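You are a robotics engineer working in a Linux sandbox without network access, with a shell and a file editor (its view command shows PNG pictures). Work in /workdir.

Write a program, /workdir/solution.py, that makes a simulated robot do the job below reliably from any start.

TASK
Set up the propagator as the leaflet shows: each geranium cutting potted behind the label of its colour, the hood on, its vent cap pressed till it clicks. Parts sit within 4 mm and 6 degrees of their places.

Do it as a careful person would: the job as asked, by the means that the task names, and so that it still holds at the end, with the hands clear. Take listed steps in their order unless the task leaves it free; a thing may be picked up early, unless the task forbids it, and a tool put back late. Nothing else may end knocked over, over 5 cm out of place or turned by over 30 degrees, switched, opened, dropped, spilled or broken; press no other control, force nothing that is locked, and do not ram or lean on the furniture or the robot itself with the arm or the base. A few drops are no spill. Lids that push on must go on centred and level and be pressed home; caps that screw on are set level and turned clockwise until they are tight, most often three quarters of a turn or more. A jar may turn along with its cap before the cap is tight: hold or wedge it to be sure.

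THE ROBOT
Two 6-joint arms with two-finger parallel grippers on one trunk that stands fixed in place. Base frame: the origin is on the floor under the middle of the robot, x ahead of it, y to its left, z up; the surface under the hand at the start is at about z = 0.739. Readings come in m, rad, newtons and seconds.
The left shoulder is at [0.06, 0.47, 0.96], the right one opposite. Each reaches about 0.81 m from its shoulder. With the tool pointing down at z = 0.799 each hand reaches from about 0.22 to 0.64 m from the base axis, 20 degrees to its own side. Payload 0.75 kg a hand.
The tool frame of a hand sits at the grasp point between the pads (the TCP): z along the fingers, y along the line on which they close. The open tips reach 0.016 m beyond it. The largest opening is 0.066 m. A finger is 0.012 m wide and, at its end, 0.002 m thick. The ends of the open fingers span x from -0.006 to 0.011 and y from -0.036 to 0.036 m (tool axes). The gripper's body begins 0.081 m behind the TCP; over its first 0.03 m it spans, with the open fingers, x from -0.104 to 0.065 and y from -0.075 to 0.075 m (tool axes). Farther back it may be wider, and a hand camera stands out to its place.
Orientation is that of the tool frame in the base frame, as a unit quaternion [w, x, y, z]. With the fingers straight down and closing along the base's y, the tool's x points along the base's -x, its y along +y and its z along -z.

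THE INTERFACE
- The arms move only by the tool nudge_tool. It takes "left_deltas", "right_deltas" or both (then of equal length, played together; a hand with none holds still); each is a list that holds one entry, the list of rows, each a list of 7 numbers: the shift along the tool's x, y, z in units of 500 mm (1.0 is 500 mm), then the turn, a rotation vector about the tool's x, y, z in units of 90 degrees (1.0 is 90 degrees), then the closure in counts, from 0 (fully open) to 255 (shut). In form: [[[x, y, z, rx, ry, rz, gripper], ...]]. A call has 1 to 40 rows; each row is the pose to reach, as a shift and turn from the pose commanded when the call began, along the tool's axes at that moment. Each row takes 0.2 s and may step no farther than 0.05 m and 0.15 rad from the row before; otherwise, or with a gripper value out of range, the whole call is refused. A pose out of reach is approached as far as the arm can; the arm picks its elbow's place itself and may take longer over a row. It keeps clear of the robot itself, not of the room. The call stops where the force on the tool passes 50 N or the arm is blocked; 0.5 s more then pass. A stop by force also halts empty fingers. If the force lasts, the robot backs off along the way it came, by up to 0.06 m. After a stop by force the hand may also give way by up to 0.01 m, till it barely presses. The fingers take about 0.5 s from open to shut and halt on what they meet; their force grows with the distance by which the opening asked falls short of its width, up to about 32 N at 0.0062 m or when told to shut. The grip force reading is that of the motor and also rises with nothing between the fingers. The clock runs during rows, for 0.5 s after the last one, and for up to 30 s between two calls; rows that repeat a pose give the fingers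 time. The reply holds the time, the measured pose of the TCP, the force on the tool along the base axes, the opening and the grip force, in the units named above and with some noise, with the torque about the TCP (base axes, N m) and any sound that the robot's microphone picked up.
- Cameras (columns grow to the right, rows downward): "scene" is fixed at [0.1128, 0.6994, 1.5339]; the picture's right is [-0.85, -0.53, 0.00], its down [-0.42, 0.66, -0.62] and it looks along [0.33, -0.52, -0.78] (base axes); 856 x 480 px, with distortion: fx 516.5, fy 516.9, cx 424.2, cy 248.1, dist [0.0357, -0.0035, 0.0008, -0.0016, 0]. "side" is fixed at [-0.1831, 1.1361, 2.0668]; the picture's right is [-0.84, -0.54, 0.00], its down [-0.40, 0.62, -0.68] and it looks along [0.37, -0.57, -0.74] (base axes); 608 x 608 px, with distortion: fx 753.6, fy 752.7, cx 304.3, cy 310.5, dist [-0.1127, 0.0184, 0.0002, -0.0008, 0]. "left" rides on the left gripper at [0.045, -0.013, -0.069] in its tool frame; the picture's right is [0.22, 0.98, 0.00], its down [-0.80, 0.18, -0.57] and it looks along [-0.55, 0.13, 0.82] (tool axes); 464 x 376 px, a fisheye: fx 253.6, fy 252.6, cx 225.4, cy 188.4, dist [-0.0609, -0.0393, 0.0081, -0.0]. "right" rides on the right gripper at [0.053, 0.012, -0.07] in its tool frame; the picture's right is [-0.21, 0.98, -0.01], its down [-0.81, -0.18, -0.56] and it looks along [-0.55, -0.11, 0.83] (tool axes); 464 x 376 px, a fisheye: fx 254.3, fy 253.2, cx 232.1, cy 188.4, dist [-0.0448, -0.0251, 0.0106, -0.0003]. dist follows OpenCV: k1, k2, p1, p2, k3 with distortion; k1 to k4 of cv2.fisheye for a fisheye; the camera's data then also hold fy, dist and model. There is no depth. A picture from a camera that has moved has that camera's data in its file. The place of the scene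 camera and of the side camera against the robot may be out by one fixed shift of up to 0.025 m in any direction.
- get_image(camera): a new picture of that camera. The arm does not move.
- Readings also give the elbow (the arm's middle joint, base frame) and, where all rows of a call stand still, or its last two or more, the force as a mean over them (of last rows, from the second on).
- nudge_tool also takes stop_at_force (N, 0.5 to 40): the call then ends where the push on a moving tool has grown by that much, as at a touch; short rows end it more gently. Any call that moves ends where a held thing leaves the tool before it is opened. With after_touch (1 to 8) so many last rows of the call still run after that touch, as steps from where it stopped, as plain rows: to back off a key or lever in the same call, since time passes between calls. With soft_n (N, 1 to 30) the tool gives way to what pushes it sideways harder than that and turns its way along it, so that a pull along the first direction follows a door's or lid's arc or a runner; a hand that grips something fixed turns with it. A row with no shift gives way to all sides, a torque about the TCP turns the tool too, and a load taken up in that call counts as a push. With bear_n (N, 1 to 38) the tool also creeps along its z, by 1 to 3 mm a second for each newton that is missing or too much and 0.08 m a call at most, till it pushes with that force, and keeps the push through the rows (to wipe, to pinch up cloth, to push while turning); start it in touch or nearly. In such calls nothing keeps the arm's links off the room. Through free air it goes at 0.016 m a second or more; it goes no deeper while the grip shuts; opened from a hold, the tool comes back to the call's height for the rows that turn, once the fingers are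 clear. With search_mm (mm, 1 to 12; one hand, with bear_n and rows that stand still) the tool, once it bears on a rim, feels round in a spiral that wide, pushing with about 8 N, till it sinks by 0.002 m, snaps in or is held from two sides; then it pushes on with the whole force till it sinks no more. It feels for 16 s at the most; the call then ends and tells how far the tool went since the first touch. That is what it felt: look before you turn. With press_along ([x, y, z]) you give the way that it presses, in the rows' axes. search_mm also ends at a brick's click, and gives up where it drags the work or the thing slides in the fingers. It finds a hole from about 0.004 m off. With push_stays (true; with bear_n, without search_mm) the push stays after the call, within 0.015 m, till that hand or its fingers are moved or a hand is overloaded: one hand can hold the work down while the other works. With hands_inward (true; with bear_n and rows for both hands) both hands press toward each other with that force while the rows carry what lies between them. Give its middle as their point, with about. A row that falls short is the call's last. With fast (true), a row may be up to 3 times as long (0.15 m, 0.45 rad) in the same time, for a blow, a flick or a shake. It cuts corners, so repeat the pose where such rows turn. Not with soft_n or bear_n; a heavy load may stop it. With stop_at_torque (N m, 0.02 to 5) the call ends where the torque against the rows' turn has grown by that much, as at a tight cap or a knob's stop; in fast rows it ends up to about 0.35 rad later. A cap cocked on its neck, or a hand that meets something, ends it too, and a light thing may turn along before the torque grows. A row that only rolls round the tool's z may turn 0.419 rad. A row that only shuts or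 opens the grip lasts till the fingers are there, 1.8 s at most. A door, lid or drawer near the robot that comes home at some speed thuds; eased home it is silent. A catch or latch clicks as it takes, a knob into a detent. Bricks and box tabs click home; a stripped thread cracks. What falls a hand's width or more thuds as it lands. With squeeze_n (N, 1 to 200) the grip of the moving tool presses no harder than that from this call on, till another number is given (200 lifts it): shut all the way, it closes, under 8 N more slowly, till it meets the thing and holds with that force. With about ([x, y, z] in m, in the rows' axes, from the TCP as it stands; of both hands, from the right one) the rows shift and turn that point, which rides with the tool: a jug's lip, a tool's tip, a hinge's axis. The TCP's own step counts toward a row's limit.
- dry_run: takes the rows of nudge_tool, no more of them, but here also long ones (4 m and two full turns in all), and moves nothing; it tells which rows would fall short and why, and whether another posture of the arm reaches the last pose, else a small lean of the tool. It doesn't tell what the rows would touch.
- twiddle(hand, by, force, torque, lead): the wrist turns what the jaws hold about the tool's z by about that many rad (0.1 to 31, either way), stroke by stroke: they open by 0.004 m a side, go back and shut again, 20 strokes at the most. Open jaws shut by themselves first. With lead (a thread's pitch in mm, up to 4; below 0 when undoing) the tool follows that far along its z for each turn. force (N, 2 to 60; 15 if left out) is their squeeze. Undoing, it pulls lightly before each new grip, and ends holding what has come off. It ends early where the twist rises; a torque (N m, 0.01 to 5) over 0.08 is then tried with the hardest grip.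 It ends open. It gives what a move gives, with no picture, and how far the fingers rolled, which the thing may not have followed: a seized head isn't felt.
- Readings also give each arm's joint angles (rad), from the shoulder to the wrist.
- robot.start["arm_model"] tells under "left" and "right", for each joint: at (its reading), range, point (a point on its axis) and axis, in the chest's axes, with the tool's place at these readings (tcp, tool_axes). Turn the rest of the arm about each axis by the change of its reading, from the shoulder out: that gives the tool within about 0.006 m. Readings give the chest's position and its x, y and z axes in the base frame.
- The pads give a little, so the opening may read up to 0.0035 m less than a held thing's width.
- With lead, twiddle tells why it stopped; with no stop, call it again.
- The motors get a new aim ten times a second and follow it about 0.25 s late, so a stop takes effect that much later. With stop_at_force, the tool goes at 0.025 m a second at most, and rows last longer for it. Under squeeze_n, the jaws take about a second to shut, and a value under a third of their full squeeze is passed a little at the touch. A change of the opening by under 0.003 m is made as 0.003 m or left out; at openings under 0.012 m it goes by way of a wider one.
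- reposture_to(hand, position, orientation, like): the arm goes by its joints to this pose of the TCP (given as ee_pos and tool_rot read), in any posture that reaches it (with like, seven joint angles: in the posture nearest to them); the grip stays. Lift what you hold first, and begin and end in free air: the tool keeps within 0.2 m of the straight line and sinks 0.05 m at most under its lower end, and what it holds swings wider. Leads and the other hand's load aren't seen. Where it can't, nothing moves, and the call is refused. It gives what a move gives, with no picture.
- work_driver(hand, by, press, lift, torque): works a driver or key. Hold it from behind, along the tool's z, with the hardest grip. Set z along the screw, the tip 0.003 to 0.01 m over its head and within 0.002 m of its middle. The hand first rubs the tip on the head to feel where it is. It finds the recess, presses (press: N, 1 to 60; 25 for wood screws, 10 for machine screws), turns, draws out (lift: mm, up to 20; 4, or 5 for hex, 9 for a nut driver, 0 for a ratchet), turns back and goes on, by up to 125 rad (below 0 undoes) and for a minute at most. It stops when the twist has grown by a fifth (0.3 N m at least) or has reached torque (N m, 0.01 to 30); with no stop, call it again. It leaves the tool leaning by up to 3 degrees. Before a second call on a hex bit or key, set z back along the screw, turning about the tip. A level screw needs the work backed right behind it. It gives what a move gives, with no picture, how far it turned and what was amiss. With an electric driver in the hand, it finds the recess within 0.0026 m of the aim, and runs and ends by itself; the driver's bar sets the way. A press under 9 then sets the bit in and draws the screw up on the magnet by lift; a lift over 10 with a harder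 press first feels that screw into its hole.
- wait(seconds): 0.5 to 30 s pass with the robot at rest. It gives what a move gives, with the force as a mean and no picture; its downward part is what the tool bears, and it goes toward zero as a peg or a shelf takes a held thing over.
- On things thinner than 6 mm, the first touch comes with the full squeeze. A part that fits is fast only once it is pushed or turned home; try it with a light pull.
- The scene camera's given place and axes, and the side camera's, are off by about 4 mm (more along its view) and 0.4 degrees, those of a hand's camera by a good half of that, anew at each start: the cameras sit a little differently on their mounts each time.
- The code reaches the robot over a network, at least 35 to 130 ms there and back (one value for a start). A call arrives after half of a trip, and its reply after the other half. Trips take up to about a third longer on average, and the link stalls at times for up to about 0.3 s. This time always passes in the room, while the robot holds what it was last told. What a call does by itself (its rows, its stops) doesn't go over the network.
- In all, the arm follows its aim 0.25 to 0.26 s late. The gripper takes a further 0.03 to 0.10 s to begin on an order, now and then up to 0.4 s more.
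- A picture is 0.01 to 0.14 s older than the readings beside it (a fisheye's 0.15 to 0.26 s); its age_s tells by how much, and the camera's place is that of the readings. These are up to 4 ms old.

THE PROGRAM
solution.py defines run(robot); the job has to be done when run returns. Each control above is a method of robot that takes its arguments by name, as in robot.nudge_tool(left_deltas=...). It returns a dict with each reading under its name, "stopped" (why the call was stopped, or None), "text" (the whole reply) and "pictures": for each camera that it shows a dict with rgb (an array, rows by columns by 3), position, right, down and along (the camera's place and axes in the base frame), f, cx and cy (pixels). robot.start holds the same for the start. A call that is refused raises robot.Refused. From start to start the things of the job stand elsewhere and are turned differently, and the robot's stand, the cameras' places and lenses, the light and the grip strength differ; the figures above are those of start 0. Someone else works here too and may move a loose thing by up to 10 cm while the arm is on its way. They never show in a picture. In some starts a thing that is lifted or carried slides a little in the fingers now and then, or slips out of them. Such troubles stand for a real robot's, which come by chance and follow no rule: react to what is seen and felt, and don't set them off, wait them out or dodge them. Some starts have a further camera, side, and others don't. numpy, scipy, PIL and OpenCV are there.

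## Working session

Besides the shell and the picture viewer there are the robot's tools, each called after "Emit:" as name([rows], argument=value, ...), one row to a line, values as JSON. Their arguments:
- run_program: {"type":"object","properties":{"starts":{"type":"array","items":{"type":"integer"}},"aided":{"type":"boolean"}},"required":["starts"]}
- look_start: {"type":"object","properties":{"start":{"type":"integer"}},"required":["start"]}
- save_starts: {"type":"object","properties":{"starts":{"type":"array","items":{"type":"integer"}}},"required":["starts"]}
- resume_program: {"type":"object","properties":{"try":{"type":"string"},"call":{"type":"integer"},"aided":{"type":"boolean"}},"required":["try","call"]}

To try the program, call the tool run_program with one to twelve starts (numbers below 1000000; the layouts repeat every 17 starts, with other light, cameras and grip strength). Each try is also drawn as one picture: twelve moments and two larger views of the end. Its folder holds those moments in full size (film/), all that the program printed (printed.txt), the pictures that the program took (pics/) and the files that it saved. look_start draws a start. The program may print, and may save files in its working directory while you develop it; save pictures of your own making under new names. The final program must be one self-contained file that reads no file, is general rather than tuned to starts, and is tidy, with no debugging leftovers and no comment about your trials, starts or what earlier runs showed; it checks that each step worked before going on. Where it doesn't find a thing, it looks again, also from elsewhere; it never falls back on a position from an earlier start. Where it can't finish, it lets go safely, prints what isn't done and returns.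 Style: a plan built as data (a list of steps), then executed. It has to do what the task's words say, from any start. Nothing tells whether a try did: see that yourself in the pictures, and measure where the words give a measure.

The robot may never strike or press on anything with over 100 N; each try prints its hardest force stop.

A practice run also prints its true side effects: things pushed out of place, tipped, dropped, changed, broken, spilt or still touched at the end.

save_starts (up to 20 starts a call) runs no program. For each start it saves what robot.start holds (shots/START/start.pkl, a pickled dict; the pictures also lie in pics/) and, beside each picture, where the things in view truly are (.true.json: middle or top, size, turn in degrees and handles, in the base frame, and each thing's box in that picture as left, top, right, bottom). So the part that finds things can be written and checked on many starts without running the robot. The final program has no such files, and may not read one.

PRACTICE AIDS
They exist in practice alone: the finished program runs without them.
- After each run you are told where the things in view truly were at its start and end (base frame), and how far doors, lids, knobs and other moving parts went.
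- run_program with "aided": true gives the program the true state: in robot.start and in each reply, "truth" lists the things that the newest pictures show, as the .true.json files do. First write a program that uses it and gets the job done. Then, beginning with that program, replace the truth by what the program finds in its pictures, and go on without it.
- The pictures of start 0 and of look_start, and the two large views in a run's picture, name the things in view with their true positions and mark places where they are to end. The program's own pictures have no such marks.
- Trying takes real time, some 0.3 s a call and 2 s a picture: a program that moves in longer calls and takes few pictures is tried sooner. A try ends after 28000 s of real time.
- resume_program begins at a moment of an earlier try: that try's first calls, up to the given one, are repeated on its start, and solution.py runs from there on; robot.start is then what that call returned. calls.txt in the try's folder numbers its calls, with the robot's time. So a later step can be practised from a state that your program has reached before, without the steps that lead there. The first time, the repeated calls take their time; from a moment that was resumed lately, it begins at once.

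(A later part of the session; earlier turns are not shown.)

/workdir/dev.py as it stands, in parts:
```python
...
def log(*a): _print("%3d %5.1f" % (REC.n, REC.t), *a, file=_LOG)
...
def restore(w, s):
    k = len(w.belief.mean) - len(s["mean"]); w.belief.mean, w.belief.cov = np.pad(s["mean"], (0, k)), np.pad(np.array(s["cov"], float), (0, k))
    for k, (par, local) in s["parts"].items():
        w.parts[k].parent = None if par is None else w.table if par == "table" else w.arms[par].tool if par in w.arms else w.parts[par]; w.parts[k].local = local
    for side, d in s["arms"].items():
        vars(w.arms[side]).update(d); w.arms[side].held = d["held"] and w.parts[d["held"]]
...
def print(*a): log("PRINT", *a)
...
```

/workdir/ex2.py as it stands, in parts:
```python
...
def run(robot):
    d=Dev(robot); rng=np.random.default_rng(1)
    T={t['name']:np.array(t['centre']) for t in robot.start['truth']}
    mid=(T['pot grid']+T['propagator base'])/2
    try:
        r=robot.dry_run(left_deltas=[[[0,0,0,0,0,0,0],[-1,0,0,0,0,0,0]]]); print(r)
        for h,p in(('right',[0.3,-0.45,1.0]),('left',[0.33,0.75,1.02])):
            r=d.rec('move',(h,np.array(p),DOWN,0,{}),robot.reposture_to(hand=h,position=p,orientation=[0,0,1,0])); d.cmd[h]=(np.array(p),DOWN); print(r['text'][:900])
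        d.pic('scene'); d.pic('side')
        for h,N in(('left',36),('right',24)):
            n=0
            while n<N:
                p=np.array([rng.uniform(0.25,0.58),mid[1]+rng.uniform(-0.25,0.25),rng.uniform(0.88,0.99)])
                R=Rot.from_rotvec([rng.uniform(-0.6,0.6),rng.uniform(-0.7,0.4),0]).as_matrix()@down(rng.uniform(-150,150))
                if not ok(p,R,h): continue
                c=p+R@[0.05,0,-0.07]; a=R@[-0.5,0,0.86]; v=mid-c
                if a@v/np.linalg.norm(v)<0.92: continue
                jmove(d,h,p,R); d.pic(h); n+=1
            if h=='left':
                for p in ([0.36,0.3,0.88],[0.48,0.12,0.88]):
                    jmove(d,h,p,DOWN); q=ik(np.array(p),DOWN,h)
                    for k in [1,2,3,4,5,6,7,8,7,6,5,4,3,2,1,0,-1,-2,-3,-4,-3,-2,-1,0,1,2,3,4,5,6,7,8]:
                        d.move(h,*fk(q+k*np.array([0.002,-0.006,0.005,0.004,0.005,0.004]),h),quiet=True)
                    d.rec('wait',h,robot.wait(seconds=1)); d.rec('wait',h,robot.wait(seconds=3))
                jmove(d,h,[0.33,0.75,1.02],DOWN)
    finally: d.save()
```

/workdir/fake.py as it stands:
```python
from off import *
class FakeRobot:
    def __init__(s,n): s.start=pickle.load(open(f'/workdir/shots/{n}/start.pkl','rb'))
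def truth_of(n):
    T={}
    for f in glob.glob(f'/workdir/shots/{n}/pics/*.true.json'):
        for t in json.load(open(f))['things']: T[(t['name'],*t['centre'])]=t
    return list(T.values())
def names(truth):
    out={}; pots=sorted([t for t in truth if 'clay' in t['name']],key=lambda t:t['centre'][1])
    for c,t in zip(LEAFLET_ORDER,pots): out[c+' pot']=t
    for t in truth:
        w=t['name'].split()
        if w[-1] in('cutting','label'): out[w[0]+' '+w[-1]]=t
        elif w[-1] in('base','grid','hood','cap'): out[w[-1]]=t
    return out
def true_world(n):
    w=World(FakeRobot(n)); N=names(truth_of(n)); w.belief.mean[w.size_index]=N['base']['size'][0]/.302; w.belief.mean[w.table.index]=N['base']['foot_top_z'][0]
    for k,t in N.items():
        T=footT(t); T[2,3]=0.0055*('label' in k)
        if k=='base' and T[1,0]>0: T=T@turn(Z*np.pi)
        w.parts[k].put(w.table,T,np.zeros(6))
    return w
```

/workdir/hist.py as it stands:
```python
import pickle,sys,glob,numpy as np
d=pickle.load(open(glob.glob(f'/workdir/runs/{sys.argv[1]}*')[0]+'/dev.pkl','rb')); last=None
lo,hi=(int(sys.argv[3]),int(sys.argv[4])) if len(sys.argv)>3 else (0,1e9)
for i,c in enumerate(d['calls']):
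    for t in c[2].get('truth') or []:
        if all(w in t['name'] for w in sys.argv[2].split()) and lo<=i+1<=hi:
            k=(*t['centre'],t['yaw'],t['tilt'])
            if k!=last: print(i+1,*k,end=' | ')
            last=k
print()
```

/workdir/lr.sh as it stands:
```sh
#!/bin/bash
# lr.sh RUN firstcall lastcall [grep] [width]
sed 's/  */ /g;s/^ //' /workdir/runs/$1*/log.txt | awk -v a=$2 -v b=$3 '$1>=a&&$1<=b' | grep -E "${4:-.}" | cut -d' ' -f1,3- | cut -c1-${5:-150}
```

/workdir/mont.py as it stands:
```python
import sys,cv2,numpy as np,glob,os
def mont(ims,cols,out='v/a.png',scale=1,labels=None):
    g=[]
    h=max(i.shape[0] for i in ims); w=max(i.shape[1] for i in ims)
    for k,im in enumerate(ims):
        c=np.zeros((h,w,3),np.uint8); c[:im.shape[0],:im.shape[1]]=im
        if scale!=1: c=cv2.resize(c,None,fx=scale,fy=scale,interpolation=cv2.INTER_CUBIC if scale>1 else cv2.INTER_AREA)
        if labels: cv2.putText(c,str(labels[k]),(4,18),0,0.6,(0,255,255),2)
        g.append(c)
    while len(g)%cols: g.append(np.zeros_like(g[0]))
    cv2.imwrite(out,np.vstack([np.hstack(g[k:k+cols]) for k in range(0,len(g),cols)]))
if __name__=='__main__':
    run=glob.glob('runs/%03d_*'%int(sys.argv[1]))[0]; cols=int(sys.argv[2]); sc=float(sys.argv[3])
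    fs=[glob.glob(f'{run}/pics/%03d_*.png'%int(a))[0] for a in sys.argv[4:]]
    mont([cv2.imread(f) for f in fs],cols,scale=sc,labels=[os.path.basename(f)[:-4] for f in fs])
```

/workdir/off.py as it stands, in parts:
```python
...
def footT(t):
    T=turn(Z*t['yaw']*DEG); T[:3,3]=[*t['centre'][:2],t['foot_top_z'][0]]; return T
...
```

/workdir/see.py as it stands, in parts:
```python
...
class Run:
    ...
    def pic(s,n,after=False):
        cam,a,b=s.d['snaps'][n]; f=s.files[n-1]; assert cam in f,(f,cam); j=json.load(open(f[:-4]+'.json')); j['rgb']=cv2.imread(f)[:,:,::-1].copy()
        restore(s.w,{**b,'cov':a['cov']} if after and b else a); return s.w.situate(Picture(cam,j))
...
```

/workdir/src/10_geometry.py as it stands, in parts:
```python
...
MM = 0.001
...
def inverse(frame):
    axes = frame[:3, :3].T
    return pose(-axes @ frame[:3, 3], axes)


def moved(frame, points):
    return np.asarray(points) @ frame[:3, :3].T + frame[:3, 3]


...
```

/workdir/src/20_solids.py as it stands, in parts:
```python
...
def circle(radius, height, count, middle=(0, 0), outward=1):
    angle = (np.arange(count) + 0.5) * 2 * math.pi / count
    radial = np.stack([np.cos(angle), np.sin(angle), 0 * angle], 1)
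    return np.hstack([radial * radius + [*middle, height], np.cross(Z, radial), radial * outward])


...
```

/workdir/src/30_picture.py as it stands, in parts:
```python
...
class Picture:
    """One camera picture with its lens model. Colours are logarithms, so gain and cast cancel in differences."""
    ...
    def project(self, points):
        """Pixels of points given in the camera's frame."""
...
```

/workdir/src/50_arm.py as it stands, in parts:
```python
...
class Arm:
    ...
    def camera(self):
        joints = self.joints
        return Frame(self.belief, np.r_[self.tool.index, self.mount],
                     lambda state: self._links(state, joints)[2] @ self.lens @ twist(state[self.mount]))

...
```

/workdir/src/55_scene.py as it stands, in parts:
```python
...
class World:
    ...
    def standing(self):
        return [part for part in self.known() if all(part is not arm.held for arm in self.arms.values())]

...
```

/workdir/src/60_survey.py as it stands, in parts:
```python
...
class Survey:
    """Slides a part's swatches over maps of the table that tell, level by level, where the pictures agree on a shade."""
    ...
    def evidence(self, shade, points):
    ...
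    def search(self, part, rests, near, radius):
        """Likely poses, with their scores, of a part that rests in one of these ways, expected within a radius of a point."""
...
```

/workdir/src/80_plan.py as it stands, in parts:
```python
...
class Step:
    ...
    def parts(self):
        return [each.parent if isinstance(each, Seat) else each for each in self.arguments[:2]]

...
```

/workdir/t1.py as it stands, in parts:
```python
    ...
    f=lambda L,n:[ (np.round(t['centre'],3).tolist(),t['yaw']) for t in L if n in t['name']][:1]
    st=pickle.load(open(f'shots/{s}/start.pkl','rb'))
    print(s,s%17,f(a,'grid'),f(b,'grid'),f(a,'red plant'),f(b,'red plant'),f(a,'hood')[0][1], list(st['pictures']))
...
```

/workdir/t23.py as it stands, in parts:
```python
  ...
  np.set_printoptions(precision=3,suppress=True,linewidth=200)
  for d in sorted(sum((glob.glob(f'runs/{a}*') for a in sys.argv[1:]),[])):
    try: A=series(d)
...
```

```bash
cd /workdir; cut -c1-150 runs/021_start27/log.txt
```

```text
  5 878.6 empty G11.59 q1.20 0.50 [ -0.  -0. -18. -35.]
  7 884.5   shut gap 47.8
 13 891.0 hood G11.59 q1.20 0.50 [ -4.  -4. -16. -16. -14. -16.]
 20 898.5 hood y0.03 G11.22 q1.07 0.78 [-1.1 -4.1 -6.1 -6.1 -6.1 -6.1]
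 27 905.9 hood y0.06 G10.89 q0.98 0.95 [ 5.4  0.4 -3.6 -3.6 -3.6 -3.6]
 34 913.3 hood y0.09 G10.58 q0.91 1.08 [ 8.9  3.9 -1.1 -3.1 -3.1 -3.1]
 40 919.7 hood y0.12 G10.30 q0.86 1.19 [  7.1   4.1  -4.9 -18.9 -35.9]
 46 926.0 hood y0.15 G10.05 q0.81 1.28 [  7.3   5.3  -2.7 -20.7 -32.7]
```

```bash
cd /workdir
cat off.py | head -30; cat t14.py | head -30; ls runs | tr '\n' ' '; ls shots/3 shots/3/pics; python - <<'E'
import json
print([t['name'] for t in json.load(open('/workdir/shots/3/pics/000_scene.true.json'))])
E
```

```text
import pickle,json,sys,glob,time,os
os.environ.setdefault('OMP_NUM_THREADS','1'); os.environ.setdefault('OPENBLAS_NUM_THREADS','1')
for f in sorted(glob.glob('/workdir/src/*.py')): exec(compile(open(f).read(),f,'exec'))
from mont import mont
np.set_printoptions(precision=3,suppress=True,linewidth=200)
def footT(t):
    T=turn(Z*t['yaw']*DEG); T[:3,3]=[*t['centre'][:2],t['foot_top_z'][0]]; return T
def draw(fit,z=2,found=False):
    im=cv2.resize(fit.picture.rgb[:,:,::-1],None,fx=z,fy=z,interpolation=cv2.INTER_CUBIC)
    im=(255*(im/255.)**0.8).astype(np.uint8)
    for e,px,_ in fit._project():
        w=getattr(e,'weight',e.share)/e.share
        for p,ww in zip(px,w): cv2.circle(im,tuple(int(round(v)) for v in ((p+.5)*z-.5)*8),9,(0,255,0) if ww>0.25 else (0,0,255),-1,cv2.LINE_AA,3)
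    return im
# colour statistics at true places, in survey pictures of runs
from see import *
from fake import names
import collections
def survey_pics(r):
    log=open(r.dir+'/log.txt').read().split('CHECKPOINT seat')[0]; import re
    N=max(map(int,re.findall(r'look#(\d+)',log)))
    pics=[r.pic(n) for n in range(1,N+1)]
    T={}
    for tt in [r.start.get('truth')]+r.truths[:N]:
        for t in tt or []: T[(t['name'],*np.round(t['centre'],2)) if 'clay' in t['name'] else t['name']]=t
    return pics,names(list(T.values()))
if __name__=='__main__':
  for run in sys.argv[1:]:
    r=Run(run); pics,N=survey_pics(r); w=r.w; off=w.parts['base'].middle-N['base']['centre']; L=Lookout(w)
    for k,t in N.items():
        p=w.parts[k]
        if not p.parent:
            p.lay(w.table,pose(off)@footT(t)); p.doubt(2,2)
            for q in pics: w.fit(q,[p],.6)
    views=[View(w,q) for q in pics]; print(run)
    for k,p in w.parts.items():
        if p.kind in (LABEL,CUTTING) and p.parent:
            o=collections.defaultdict(list)
            pts=np.array([(x,0,z) for x in (-6,6) for z in (32,40,48,56)]) if p.kind is LABEL else p.shape.swatches[0][1][:,:3]
            for v in views:
                px,seen=v.locate(moved(p.model,pts))
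                if seen.all() and (p.kind is CUTTING or abs(unit(v.camera[:3,3]-p.middle)@p.pose[:3,1])>.25): o[v.picture.name[:2]].append([np.median(lookup(f.astype(np.float32),px)) for f in v.features])
            print('  ',k,*['%s %.0f/%.2f/%.2f'%(c,*np.median(x,0)) for c,x in o.items()])
002_start0 003_start14 003_start15 003_start2 004_start3 006_start0 007_start0 008_start0 009_start11 009_start6 010_start0 010_start11 011_start0 011_start3 011_start8 012_start0 012_start8 014_start0 014_start4 014_start9 015_start21 015_start29 015_start34 016_start18 016_start22 016_start24 016_start31 017_start18 017_start19 017_start20 017_start23 017_start24 017_start25 017_start27 017_start30 017_start31 017_start33 018_start31 019_start20 019_start23 019_start26 019_start27 019_start28 019_start30 019_start31 019_start33 020_start27 021_start27 shots/3:
pics
start.pkl

shots/3/pics:
000_left.json
000_left.png
000_left.true.json
000_right.json
000_right.png
000_right.true.json
000_scene.json
000_scene.png
000_scene.true.json
000_side.json
000_side.png
000_side.true.jsonTraceback (most recent call last):
  File "<stdin>", line 2, in <module>
TypeError: string indices must be integers, not 'str'
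```

```bash
cd /workdir && cat > t25.py <<'E'
# top views of layouts (scene picture warped on the table), with hood and base outlines
from off import *
ims=[]
for s in map(int,sys.argv[1:]):
    st=pickle.load(open(f'shots/{s}/start.pkl','rb')); T={}
    for f in glob.glob(f'shots/{s}/pics/*.true.json'):
        j=json.load(open(f)); j=[v for v in j.values() if isinstance(v,list)][0] if isinstance(j,dict) else j
        for t in j: T[t['name']]=t
    p=Picture('scene',st['pictures']['scene']); z=T['propagator base']['foot_top_z'][0]; k=400
    xs,ys=np.meshgrid(1.0-np.arange(320)/k,0.75-np.arange(420)/k,indexing='ij')
    px=p.project(moved(inverse(p.told),np.stack([xs,ys,0*xs+z],-1).reshape(-1,3))).reshape(320,420,2).astype(np.float32)
    im=cv2.remap(p.rgb[:,:,::-1].copy(),px[...,0],px[...,1],cv2.INTER_LINEAR); P=lambda q:np.int32([(0.75-q[...,1])*k,(1-q[...,0])*k]).T
    for n in ('propagator base','clear hood','pot grid'):
        cv2.polylines(im,[P(moved(footT(T[n]),np.array([[.143,.055,0],[-.143,.055,0],[-.143,-.055,0],[.143,-.055,0]])))],True,(0,255,255))
    cv2.circle(im,tuple(map(int,P(np.array([.06,.47])))),int(.66*k),(0,0,255))
    h=np.array(T['clear hood']['centre']); cv2.putText(im,'%d r%.3f'%(s,np.hypot(*(h[:2]-[.06,.47]))),(5,310),0,.6,(255,255,255),2); ims.append(im)
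cv2.imwrite('v/a.png',np.vstack([np.hstack(ims[i:i+3]) for i in range(0,len(ims),3)]))
E
python t25.py 0 1 2 3 7 8 10 13 14
```

```text
(no output)
```

View /workdir/v/a.png

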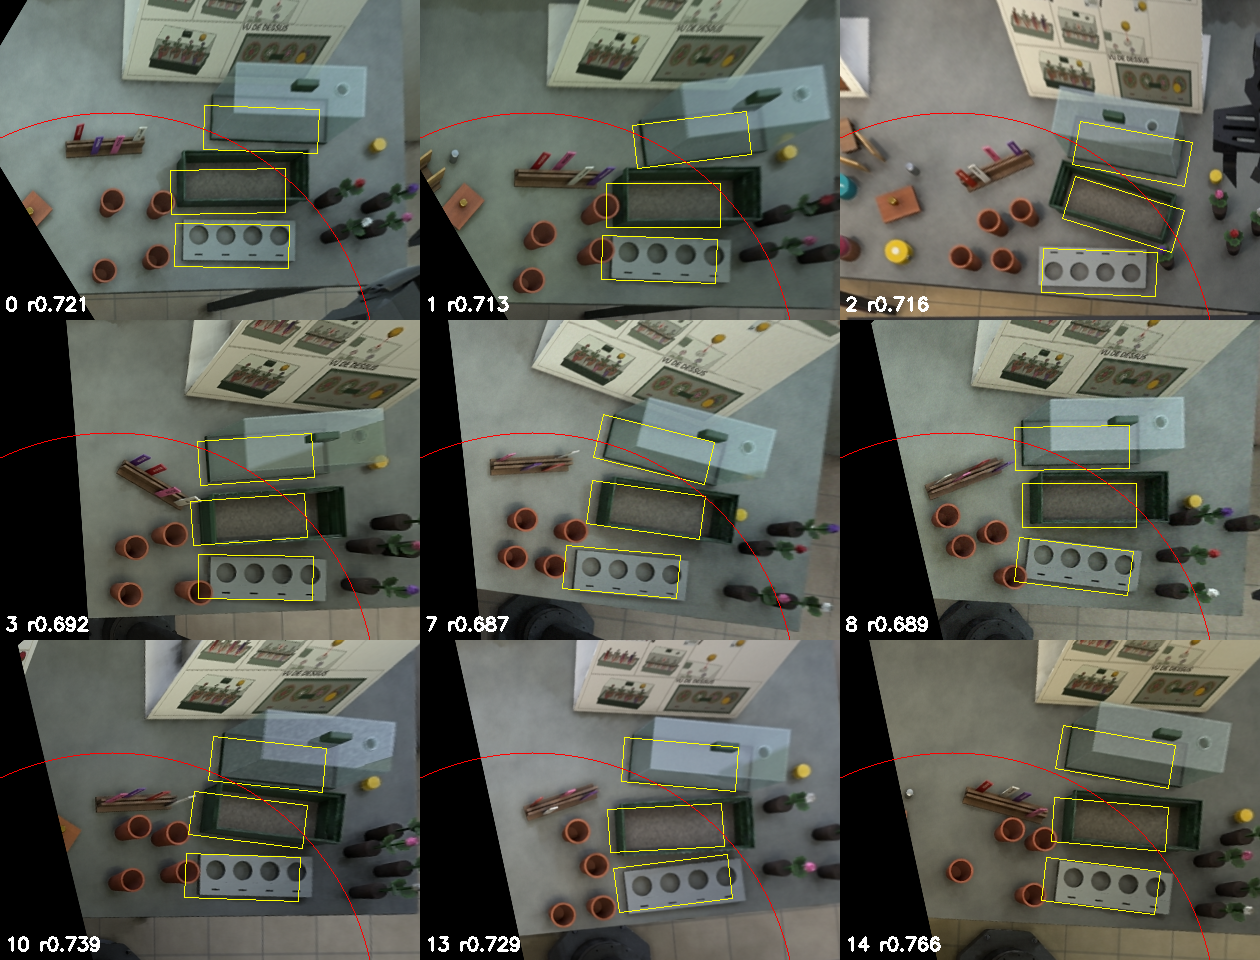

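```bash
cd /workdir && sh lr.sh 019_start20 388 404 'ROUTE|move|shut|SLIDE|look' 130; python hist.py 019_start20 "white plant label" | cut -c1-200;  python hist.py 019_start20 "purple plant label" | cut -c1-200; grep -h CHECKPOINT runs/019_start20/log.txt | grep label
```

```text
388 move l [467.3 97.5 137.2] miss [-1.7 -0.5 -2.6 0. 0.4 -0.2] F [-1.6 -0.7 -5.4]
390 look#107 l base n7 0.95 err[ 2.4 -2.8 0.8] yaw-0 tilt 0/0
390 ROUTE white label 2.9 ('left', 7, 0.0, False) 0s
392 move l [513.6 239.2 140.6] miss [ 1.4 -0. 3.7 -0.3 -0.3 -0.3] F [10.3 -5.6 -0.7]
393 look#108 l white label n1 0.71 err[ 4.2 -0.7 0.1] yaw2 tilt 0/0
395 move l [535. 320.9 113.2] miss [ 0.2 -2.2 -0.9 -0. -0.1 0.2] F [-3. 0.7 1.5]
396 look#109 l white label n1 0.77 err[ 2.9 -1.4 0.3] yaw1 tilt 0/0
397 move l [536.5 323.9 75.7] miss [-1.9 0.3 3.4 -0.1 -0.2 0.1] F [ 1.5 -0.7 3.4]
398 look#110 l white label n1 0.93 err[ 3.3 -1. -0. ] yaw1 tilt 0/0
399 move l [537.9 325.5 62.4] miss [-1.1 3.4 -0.9 0.1 0.4 0.2] F [-8.2 3. 1.4]
400 move l [538.6 326.4 53.5] miss [-1.3 0.1 -1. -0. 0.4 0.2] F [-8.4 3.2 1.9]
401 shut gap 1.8
402 move l [539.2 324.4 92.1] miss [ 2.4 -2.6 -0.1 0. -0.4 -0.3] F [ 0. -0.4 -5.4]
403 look#111 l white label n1 0.95 err[ 3.2 -1.6 1. ] yaw-0 tilt 1/1
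404 move l [541.7 321.8 197.2] miss [ 0.8 -0.2 1.4 -0.2 -0.1 -0.1] F [-0.2 -0.4 -4.7]
1 0.535 0.327 0.782 51.0 0 | 401 0.536 0.326 0.782 51.0 0 | 402 0.539 0.324 0.821 51.0 1 | 404 0.54 0.323 0.928 51.0 1 | 405 0.462 0.163 0.916 -86.0 0 | 406 0.46 0.161 0.848 -87.0 0 | 408 0.461 0.166 
1 0.627 0.437 0.782 62.0 0 | 315 0.628 0.437 0.782 63.0 0 | 316 0.627 0.438 0.822 63.0 1 | 318 0.628 0.439 0.927 63.0 1 | 319 0.484 0.038 0.925 -81.0 1 | 320 0.471 0.03 0.846 -87.0 2 | 321 0.471 0.03 
303 560.9 === CHECKPOINT seat purple label
337 621.9 === CHECKPOINT seat pink label
390 714.4 === CHECKPOINT seat white label
422 767.6 === CHECKPOINT seat red label
```

```bash
cd /workdir && sh lr.sh 019_start28 106 111 'ROUTE|COLOUR|SHOWS|INSERT|look' 130; sh lr.sh 019_start28 188 197 'ROUTE|COLOUR|SHOWS|INSERT|look' 130;  sh lr.sh 019_start30 525 532 'ROUTE|COLOUR|SHOWS|INSERT|look' 130; grep -h snap runs/019_start{28,30}/log.txt
```

```text
107 look#32 l white pot n1 1.00 err[ 3.9 -1.9 0.6] yaw0 tilt 0/0
109 look#33 l white pot n1 1.00 err[ 4.2 -2.1 0.6] yaw0 tilt 0/0
111 look#34 l white pot n1 0.0 err[ 4.2 -2.1 0.6] yaw0 tilt 0/0
111 look#34 l white pot n1 0.02 err[ 4.2 -2.1 0.6] yaw0 tilt 0/0
111 COLOUR white pot 0.00
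189 look#57 l base n6 0.91 err[ 2.2 -2.8 0.4] yaw-1 tilt 0/0
189 COLOUR red cutting 0.94
189 SHOWS red cutting True -1.00
189 ROUTE white cutting 4.5 ('left', 28, 0.0, False) 1s
192 look#58 l white cutting n0 None err[ 3.2 -3.7 0.7] yaw0 tilt 0/0
192 COLOUR white cutting 0.49
195 look#59 l white cutting n0 None err[ 3.2 -3.7 0.7] yaw0 tilt 0/0
195 COLOUR white cutting 0.11
197 look#60 l white cutting n0 None err[ 3.2 -3.7 0.7] yaw0 tilt 0/0
197 COLOUR white cutting -0.10
527 look#148 l base n5 0.81 red label:0.0 err[1.9 0.6 1.2] yaw0 tilt 0/0
527 SHOWS hood True 0.94
527 ROUTE cap 5.4 ('left', 34, 0.0, False) 0s
529 look#149 l cap n1 0.98 err[-0.8 1.3 1.4] yaw0 tilt 0/0
532 look#150 l cap n1 0.0 err[33.2 68.3 1.4] yaw0 tilt 0/0
532 look#150 l cap n1 0.0 err[33.2 68.3 1.4] yaw0 tilt 0/0
532 COLOUR cap 0.00
591 1103.8    TEXT nudge_tool heard: snap
583 1051.0    TEXT nudge_tool heard: snap
```

```bash
cd /workdir && cat see.py | head -40; python - <<'E'
from see import *
r=Run('019_start20'); w=r.w
import pickle
for ck in ('seat grid','seat purple label','seat white label'):
    restore(w,r.d['checks'][ck]) if 'restore' in globals() else None
    print(ck,[(k[:3],((inverse(w.parts['rack'].pose)@p.pose)[:3,3]/MM).round(1).tolist()) for k,p in w.parts.items() if 'label' in k][:4])
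E
python see.py 019_start28 3 1 58 59 60
```

```text
from off import *
_s=open('/workdir/dev.py').read(); exec(_s[_s.index('def six('):_s.index('SNAPS = {}')])
class Run:
    def __init__(s,run):
        s.dir=sorted(glob.glob(f'/workdir/runs/{run}*'),key=len)[0]; s.d=pickle.load(open(s.dir+'/dev.pkl','rb')); s.start=s.d['start']; s.w=World(s)
        s.files=sorted((f for f in glob.glob(s.dir+'/pics/*.png') if not os.path.basename(f).startswith('000')),key=lambda f:int(os.path.basename(f).split('_')[0]))
        s.truths=[c[2].get('truth') for c in s.d['calls'] if c[0]=='get_image']
    def pic(s,n,after=False):
        cam,a,b=s.d['snaps'][n]; f=s.files[n-1]; assert cam in f,(f,cam); j=json.load(open(f[:-4]+'.json')); j['rgb']=cv2.imread(f)[:,:,::-1].copy()
        restore(s.w,{**b,'cov':a['cov']} if after and b else a); return s.w.situate(Picture(cam,j))
if __name__=='__main__':
    r=Run(sys.argv[1]); ims=[]
    for a in sys.argv[4:]:
        raw=a.endswith('r'); p=r.pic(int(a.rstrip('r')),True); f=Fit(r.w,p,[] if raw else r.w.known())
        for e,px,_ in f._project(): fo,c=e.locate(px,2); e.weight=e.share*(c>0)*(np.linalg.norm(fo-px,axis=1)<1.2)
        ims.append(draw(f,float(sys.argv[3])))
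    mont(ims,int(sys.argv[2]),labels=sys.argv[4:])
seat grid [('red', [37.2, -12.5, 5.6]), ('pin', [-13.2, 14.9, 5.5]), ('pur', [79.8, -13.9, 5.7]), ('whi', [-62.5, 10.1, 5.1])]
seat purple label [('red', [36.9, -12.6, 5.4]), ('pin', [-13.4, 14.9, 5.3]), ('pur', [79.3, -13.9, 5.6]), ('whi', [-62.7, 10.0, 4.9])]
seat white label [('red', [37.0, -12.6, 5.3]), ('pin', [-299.6, -46.9, 8.7]), ('pur', [-354.0, -83.5, 9.1]), ('whi', [-62.6, 10.1, 4.9])]
```

View /workdir/v/a.png

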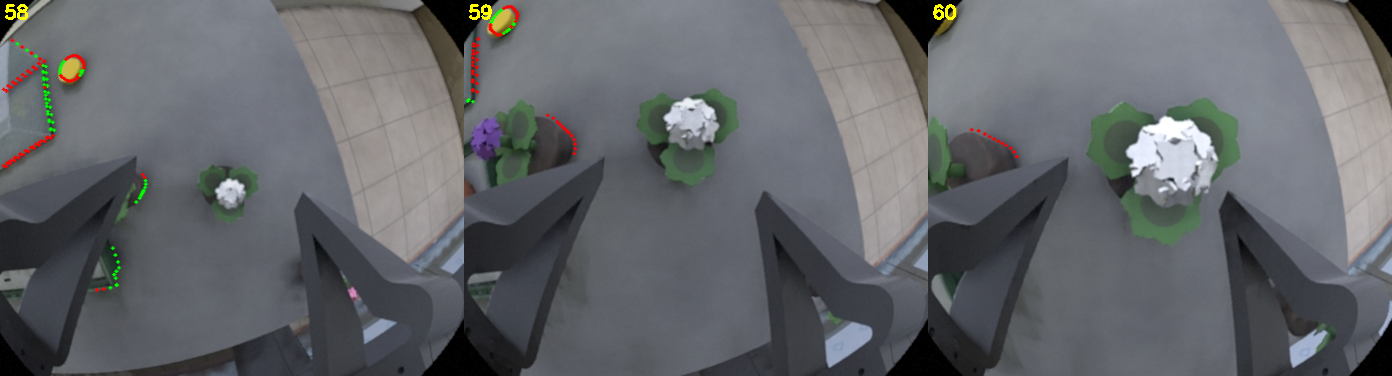

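```bash
cd /workdir && python - <<'E'
from see import *
r=Run('019_start28'); w=r.w
for n in (58,59,60):
    p=r.pic(n); part=w.parts['white cutting']; S=Survey(w,[p],[o for o in w.standing() if o is not part])
    for shade,*sm in part.shape.swatches:
        (i,s),(o,_)=(S.evidence(shade,moved(part.model,e[:,:3])) for e in sm); print(n,shade,i[s].round(1),round(o.mean(),2),end=' | ')
    print()
r=Run('019_start20'); w=r.w; ims=[]
N=len(r.files)
for n,name in ((108,'white label'),(108,'red label'),(12,'pink label'),(11,'purple label'),(N,'red label'),(N-1,'red label'),(N-2,'red label'),(111,'white label')):
    r.pic(N,True); m=w.parts[name].middle if w.parts[name].parent else np.array([.642,.381,.751])
    p=r.pic(n)
    if n<120 and w.parts[name].parent: m=w.parts[name].middle
    elif n<120: T=p.camera.pose; restore(w,r.d['checks']['seat grid']); m=w.parts[name].middle; p=r.pic(n)
    c=p.project(moved(inverse(p.camera.pose),m[None]))[0]
    im=cv2.getRectSubPix(p.rgb[:,:,::-1].copy(),(90,90),tuple(map(float,c))); ims.append(cv2.resize(im,None,fx=3.3,fy=3.3,interpolation=cv2.INTER_CUBIC))
mont(ims,4)
E
```

```text
58 white [1. 1. 1. 1.] 0.0 | 58 dark [1.  0.9 0.  0.  0.9 1.  0.9 0.  0.  1. ] 0.07 | 
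59 white [1. 1. 1. 1.] 0.0 | 59 dark [0.1 0.6 0.8 0.  0.  0.  0.5 0.7 0.  0. ] 0.15 | 
60 white [1. 1. 1. 1.] 0.0 | 60 dark [0.  0.  0.  0.  0.  0.  0.2 0.  0.  0. ] 0.12 | 
```

View /workdir/v/a.png

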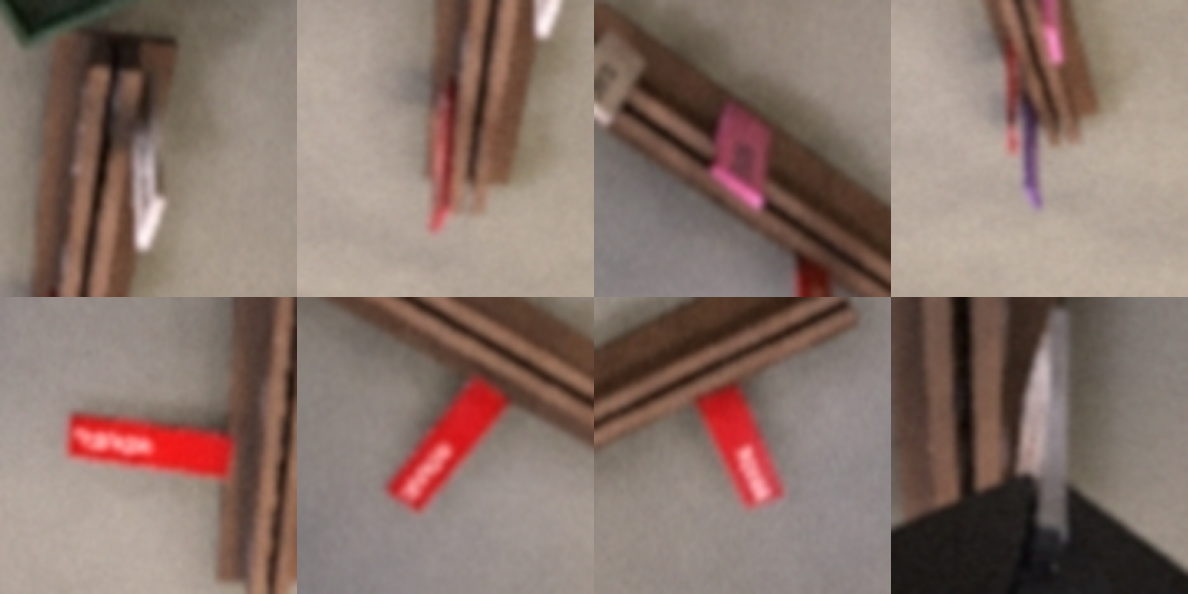

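```bash
cd /workdir
cat > t26.py <<'E'
from see import *
import re
for d in sorted(sum((glob.glob(f'runs/{a}*') for a in sys.argv[1:]),[])):
    try: r=Run(os.path.basename(d)); w=r.w; restore(w,r.d['checks']['seat grid']); R=w.parts['rack'].pose
    except Exception as e: continue
    ys={k:(inverse(R)@p.pose)[1,3]/MM/w.size for k,p in w.parts.items() if 'label' in k and p.parent}; o=[]; cur=None
    for l in open(d+'/log.txt'):
        if 'ROUTE' in l: m=re.search(r'ROUTE (\w+ label)',l); cur=m and m[1]
        if cur in ys and 'shut gap' in l:
            n=int(l.split()[0]); T=[{t['name'].replace('plant ',''):t for t in r.d['calls'][k-1][2].get('truth') or [] if 'label' in t['name']} for k in (n-1,n,n+1)]
            dv=lambda k,i=1:(np.subtract(T[i][k]['centre'],T[0][k]['centre'])@R[:3,1])/MM if k in T[0] and k in T[i] else 0
            oth=max(abs(dv(k,i)) for k in ys if k!=cur for i in (1,2))
            o.append('%s y%.1f out%+.1f%s'%(cur[:2],abs(ys[cur]),dv(cur)*np.sign(ys[cur]),' JOLT%.0f'%oth if oth>.3 else '')); cur=None
    print(d[5:],' | '.join(o))
E
python t26.py 015 016 017 019
```

```text
015_start21 pu y15.7 out-0.9 | pi y11.6 out-0.0 JOLT4 | re y12.7 out+0.9 | wh y1.5 out-0.0
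015_start29 pi y13.6 out-1.0 JOLT2 | wh y16.0 out+0.0 | re y15.2 out+2.0 | pu y1.4 out+1.0
015_start34 pu y15.9 out-2.0 JOLT1 | pi y17.2 out+0.1 | re y15.7 out-3.1 JOLT1 | wh y0.2 out-1.0
016_start18 pu y13.0 out+1.0 | pi y17.8 out-2.0 | wh y13.5 out+1.0 | re y14.6 out-3.0
016_start22 pu y16.0 out-1.1 | pi y11.5 out-0.1 | wh y14.0 out+1.0 | re y11.2 out+2.0
016_start24 
016_start31 
017_start18 pu y12.9 out+1.0 | pi y17.9 out-0.0 | wh y13.4 out+1.0 | re y14.6 out-2.0
017_start19 pi y12.0 out+1.8 | wh y14.6 out-1.3 | re y12.7 out+0.0 | pu y0.3 out+0.9
017_start20 pu y14.5 out-1.4 | pi y14.9 out+2.2 JOLT1 | wh y10.1 out+2.7 | re y13.3 out-0.0
017_start24 pu y11.0 out+1.0 | pi y15.5 out-3.1 JOLT1 | wh y12.4 out+1.0 JOLT1 | re y16.0 out+2.1
017_start25 pu y11.5 out-0.9 | wh y12.1 out-0.9 | re y11.6 out-3.2 JOLT2 | pi y0.6 out-0.0
017_start27 
017_start30 pu y9.0 out-0.9 | pi y10.4 out+0.9 | wh y13.9 out-0.3 | re y15.1 out-0.0
017_start31 pu y15.4 out-2.5 JOLT2 | pi y10.3 out+1.0 | wh y21.4 out-0.3 | re y17.7 out+0.3
017_start33 pu y394.4 out+1.0 | pi y389.5 out-1.0
019_start20 pu y14.2 out+0.9 | pi y15.3 out+0.0 | wh y10.3 out-1.4 JOLT39
019_start23 pi y13.3 out-2.2 JOLT4 | wh y13.7 out+1.2 | re y17.3 out-0.0 | pu y1.9 out+1.0
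019_start26 pu y14.5 out+0.9 | wh y12.8 out+0.8 | re y11.2 out+3.2 | pi y1.9 out-0.9
019_start27 pu y11.3 out-1.0 JOLT3 | wh y11.8 out+0.0 | pi y0.7 out+1.0 JOLT1 | re y1.1 out-1.0
019_start28 pu y15.8 out+0.3 | re y16.0 out-1.3 | pi y0.9 out-2.2 JOLT1 | wh y0.3 out-2.2
019_start30 pu y9.0 out-2.2 JOLT2 | pi y10.4 out-1.3 JOLT1 | wh y13.9 out-0.9 | re y15.2 out-0.0
019_start31 pu y15.7 out-1.2 | pi y10.1 out+1.0 | wh y21.3 out+1.0 | re y17.9 out-0.3
019_start33 pu y14.1 out+0.9 | pi y16.0 out+2.0 | wh y13.9 out+1.0 | re y12.0 out+2.1
```

```bash
cd /workdir && cat src/10_geometry.py src/20_solids.py; cat t4.py
```

```text
import contextlib
import itertools
import math
import re
from dataclasses import dataclass, field

import cv2
import numpy as np
from scipy.spatial import ConvexHull
from scipy.spatial.transform import Rotation

MM = 0.001
DEG = math.pi / 180
X, Y, Z = np.eye(3)


# ---------------------------------------------------------------- poses (4 x 4)

def rotation(vector):
    return cv2.Rodrigues(np.asarray(vector, float))[0]


def rotation_vector(matrix):
    skew = 0.5 * np.array([matrix[2, 1] - matrix[1, 2], matrix[0, 2] - matrix[2, 0], matrix[1, 0] - matrix[0, 1]])
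    if np.trace(matrix[:3, :3]) > 2.9999:
        return skew
    return cv2.Rodrigues(np.ascontiguousarray(matrix[:3, :3]))[0].ravel()


def pose(place=(0, 0, 0), axes=None):
    result = np.eye(4)
    result[:3, 3] = place
    if axes is not None:
        result[:3, :3] = axes
    return result


def turn(vector):
    return pose(axes=rotation(vector))


def twist(six):
    return pose(six[:3], rotation(six[3:]))


def inverse(frame):
    axes = frame[:3, :3].T
    return pose(-axes @ frame[:3, 3], axes)


def moved(frame, points):
    return np.asarray(points) @ frame[:3, :3].T + frame[:3, 3]


def raised(frame, height):
    return pose(Z * height) @ frame


def heading(frame):
    return math.atan2(frame[1, 0], frame[0, 0])


def lean(frame):
    return math.acos(min(1.0, max(-1.0, frame[2, 2])))


def gap_between(a, b):
    """Distance and angle from one pose to another."""
    step = inverse(a) @ b
    return np.linalg.norm(step[:3, 3]), np.linalg.norm(rotation_vector(step))


def blend(a, b, share):
    step = inverse(a) @ b
    return a @ pose(step[:3, 3] * share, rotation(rotation_vector(step) * share))


def subdivided(path, far, angle):
    """The poses after the first along a path, with more between them so that no step is longer than given."""
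    poses = []
    for before, after in zip(path, path[1:]):
        count = max(1, math.ceil(np.divide(gap_between(before, after), (far, angle)).max()))
        poses += [blend(before, after, (number + 1) / count) for number in range(count)]
    return poses


def wrapped(angle, period=2 * math.pi):
    return (angle + period / 2) % period - period / 2


def unit(vectors):
    return vectors / (np.linalg.norm(vectors, axis=-1, keepdims=True) + 1e-12)


# ---------------------------------------------------------------- shapes

def stroke(start, end, outward, count):
    """Edge samples on a straight line; each row holds point, tangent and outward direction."""
    start, end = np.asarray(start, float), np.asarray(end, float)
    share = (np.arange(count)[:, None] + 0.7) / (count + 0.4)
    return np.hstack([start + share * (end - start), np.tile([*unit(end - start), *outward], (count, 1))])


def circle(radius, height, count, middle=(0, 0), outward=1):
    angle = (np.arange(count) + 0.5) * 2 * math.pi / count
    radial = np.stack([np.cos(angle), np.sin(angle), 0 * angle], 1)
    return np.hstack([radial * radius + [*middle, height], np.cross(Z, radial), radial * outward])


def rectangle(half, height, counts, middle=(0, 0), outward=1):
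    middle = np.array([*middle, height])
    sides = []
    for along, across, count, length, width in ((X, Y, counts[0], *half), (Y, X, counts[1], *half[::-1])):
        for side in (-1, 1):
            centre = middle + across * side * width
            sides.append(stroke(centre - along * length, centre + along * length, across * side * outward, count))
    return np.vstack(sides)


class Hull:
    """A convex solid of one material. With a spacing (mm), its edges are sampled for fitting."""

    def __init__(self, material, corners, spacing=math.inf):
        self.material = material
        self.corners = np.asarray(corners, float)
        hull = ConvexHull(self.corners)
        self.planes = np.unique(hull.equations.round(5), axis=0)
        samples, faces, skin = [np.zeros((0, 9))], [np.zeros((0, 2, 4))], [self.corners]
        creases = {tuple(sorted(np.delete(face, k))): hull.equations[[number, other]]
                   for number, face in enumerate(hull.simplices) for k, other in enumerate(hull.neighbors[number])}
        for ends, pair in sorted(creases.items()):
            start, end = self.corners[list(ends)]
            length = np.linalg.norm(end - start)
            count = int(length / spacing + 0.53)
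            if pair[0, :3] @ pair[1, :3] < 0.9:
                skin.append(stroke(start, end, Z, int(length / 10))[:, :3])
                samples.append(stroke(start, end, unit(pair[:, :3].sum(0)), count))
                faces.append(np.tile(pair, (count, 1, 1)))
        self.samples, self.faces, self.skin = np.vstack(samples), np.vstack(faces), np.vstack(skin)

    def outline(self, eye):
        """Edge samples, and which of them lie on the outline as seen from the eye."""
        facing = self.faces @ [*eye, 1] > 0
        return self.samples, facing[:, 0] != facing[:, 1]

    def entry(self, eye, rays, margin=0.0):
        """How far along each ray the solid begins (infinite where the ray misses it)."""
        slope = rays @ self.planes[:, :3].T
        slope[np.abs(slope) < 1e-9] = 1e-9
        crossing = (margin - self.planes[:, :3] @ eye - self.planes[:, 3]) / slope
        first = np.where(slope < 0, crossing, 0).max(1)
        last = np.where(slope > 0, crossing, np.inf).min(1)
        return np.where(first < last, first, np.inf)

    def distance(self, points):
        return (points @ self.planes[:, :3].T + self.planes[:, 3]).max(-1)


def corners_of(xs, ys, zs):
    return [(x, y, z) for x in xs for y in ys for z in zs]


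def box(material, xs, ys, zs, spacing=math.inf):
    return Hull(material, corners_of(xs, ys, zs), spacing)


class Cone(Hull):
    def __init__(self, material, radii, heights, counts=(0, 0)):
        self.radii, self.heights, self.counts = radii, heights, counts
        super().__init__(material, np.vstack([circle(r, z, 20)[:, :3] for r, z in zip(radii, heights)]))

    def outline(self, eye):
        if not self.counts[0]:
            return super().outline(eye)
        (r0, r1), (z0, z1) = self.radii, self.heights
        flare = (r1 - r0) / (z1 - z0)
        samples, shown = [], []
        for radius, height, side in ((r0, z0, -1), (r1, z1, 1)):
            ring = circle(radius, height, self.counts[0])
            wall_seen = ((eye - ring[:, :3]) * (ring[:, 6:] - flare * Z)).sum(1) > 0
            ring[:, 6:] = unit(ring[:, 6:] + side * Z)
            samples.append(ring)
            shown.append(wall_seen != (side * (eye[2] - height) > 0))
        cosine = (r0 + flare * (eye[2] - z0)) / (math.hypot(*eye[:2]) + 1e-9)
        for side in (-1, 1):
            angle = math.atan2(eye[1], eye[0]) + side * math.acos(np.clip(cosine, -1, 1))
            radial = np.array([math.cos(angle), math.sin(angle), 0])
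            samples.append(stroke(radial * r0 + Z * z0, radial * r1 + Z * z1, radial, self.counts[1]))
            shown.append(np.full(self.counts[1], abs(cosine) < 0.9))
        return np.vstack(samples), np.concatenate(shown)


@dataclass
class Shape:
    """A thing's form in mm, its origin in the middle of its foot."""
    roughness: float  # how far its edges may seem to lie from the model's
    solids: list
    marks: list = field(default_factory=list)  # (samples, material inside, material outside) on upper faces
    swatches: list = field(default_factory=list)  # (shade, samples that have it, samples nearby that don't)
    faint: bool = False  # its edges don't show through clear plastic

    def __post_init__(self):
        self.corners = np.vstack([solid.corners for solid in self.solids])
        self.middle = (self.corners.min(0) + self.corners.max(0)) / 2
        self.radius = np.linalg.norm(self.corners - self.middle, axis=1).max()
        self.skin = np.vstack([solid.skin for solid in self.solids])

    def distance(self, points, enough):
        points = points[np.linalg.norm(points - self.middle, axis=1) < self.radius + enough]
        return min(solid.distance(points).min() for solid in self.solids) if len(points) else enough


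def clearance(parts, obstacles, enough=30.0):
    """The least gap in mm between two lists of (shape, model matrix) pairs."""
    for shape, model in parts:
        back = np.linalg.inv(model)
        for other, other_model in obstacles:
            relative = back @ other_model
            if np.linalg.norm(moved(relative, other.middle) - shape.middle) < shape.radius + other.radius + enough:
                enough = min(enough, shape.distance(moved(relative, other.skin), enough),
                             other.distance(moved(np.linalg.inv(relative), shape.skin), enough))
    return enough


from fake import *
def show(h): return '%s%d%s/%.0f'%(h.arm.side[0],round(180-lean(h.tool)/DEG),'*'*(h.grip.drawback>0),h.cost) if h.arm else '--'
for n in sys.argv[1:]:
    w=true_world(n); P=w.parts; t=time.time(); o=[]
    w.tabletop=ConvexHull(np.vstack([moved(p.model,p.shape.corners)[:,:2] for p in w.known()])).equations
    jobs=[(P[st.part],Seat(P[st.parent],pose(np.array(st.place)*MM))) for st in make_plan(w)[:15]]
    for name,seat,done,f in (('hood',jobs[13][1],jobs[:5],jobs[5:9]),('cap',Seat(P['base'],pose(np.array([VENT,0,130])*MM)),jobs[:13],jobs[13:14])):
        for p,s in done: p.lay(s.parent,s.pose(w))
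        p=P[name]
        d=choose_hold(w,p,p.pose,seat,foreseen=f); h=choose_route(w,p,seat,0,f); o+=[name,show(d)]
        if h.arm and h.seat is not seat: p.lay(w.table,h.seat.pose(w)); o+=['STAGE',show(h),p.pose[:2,3]-P['base'].pose[:2,3],show(choose_hold(w,p,p.pose,seat,foreseen=f))]
    print(n,*o,'%.0fs'%(time.time()-t),flush=True)
```

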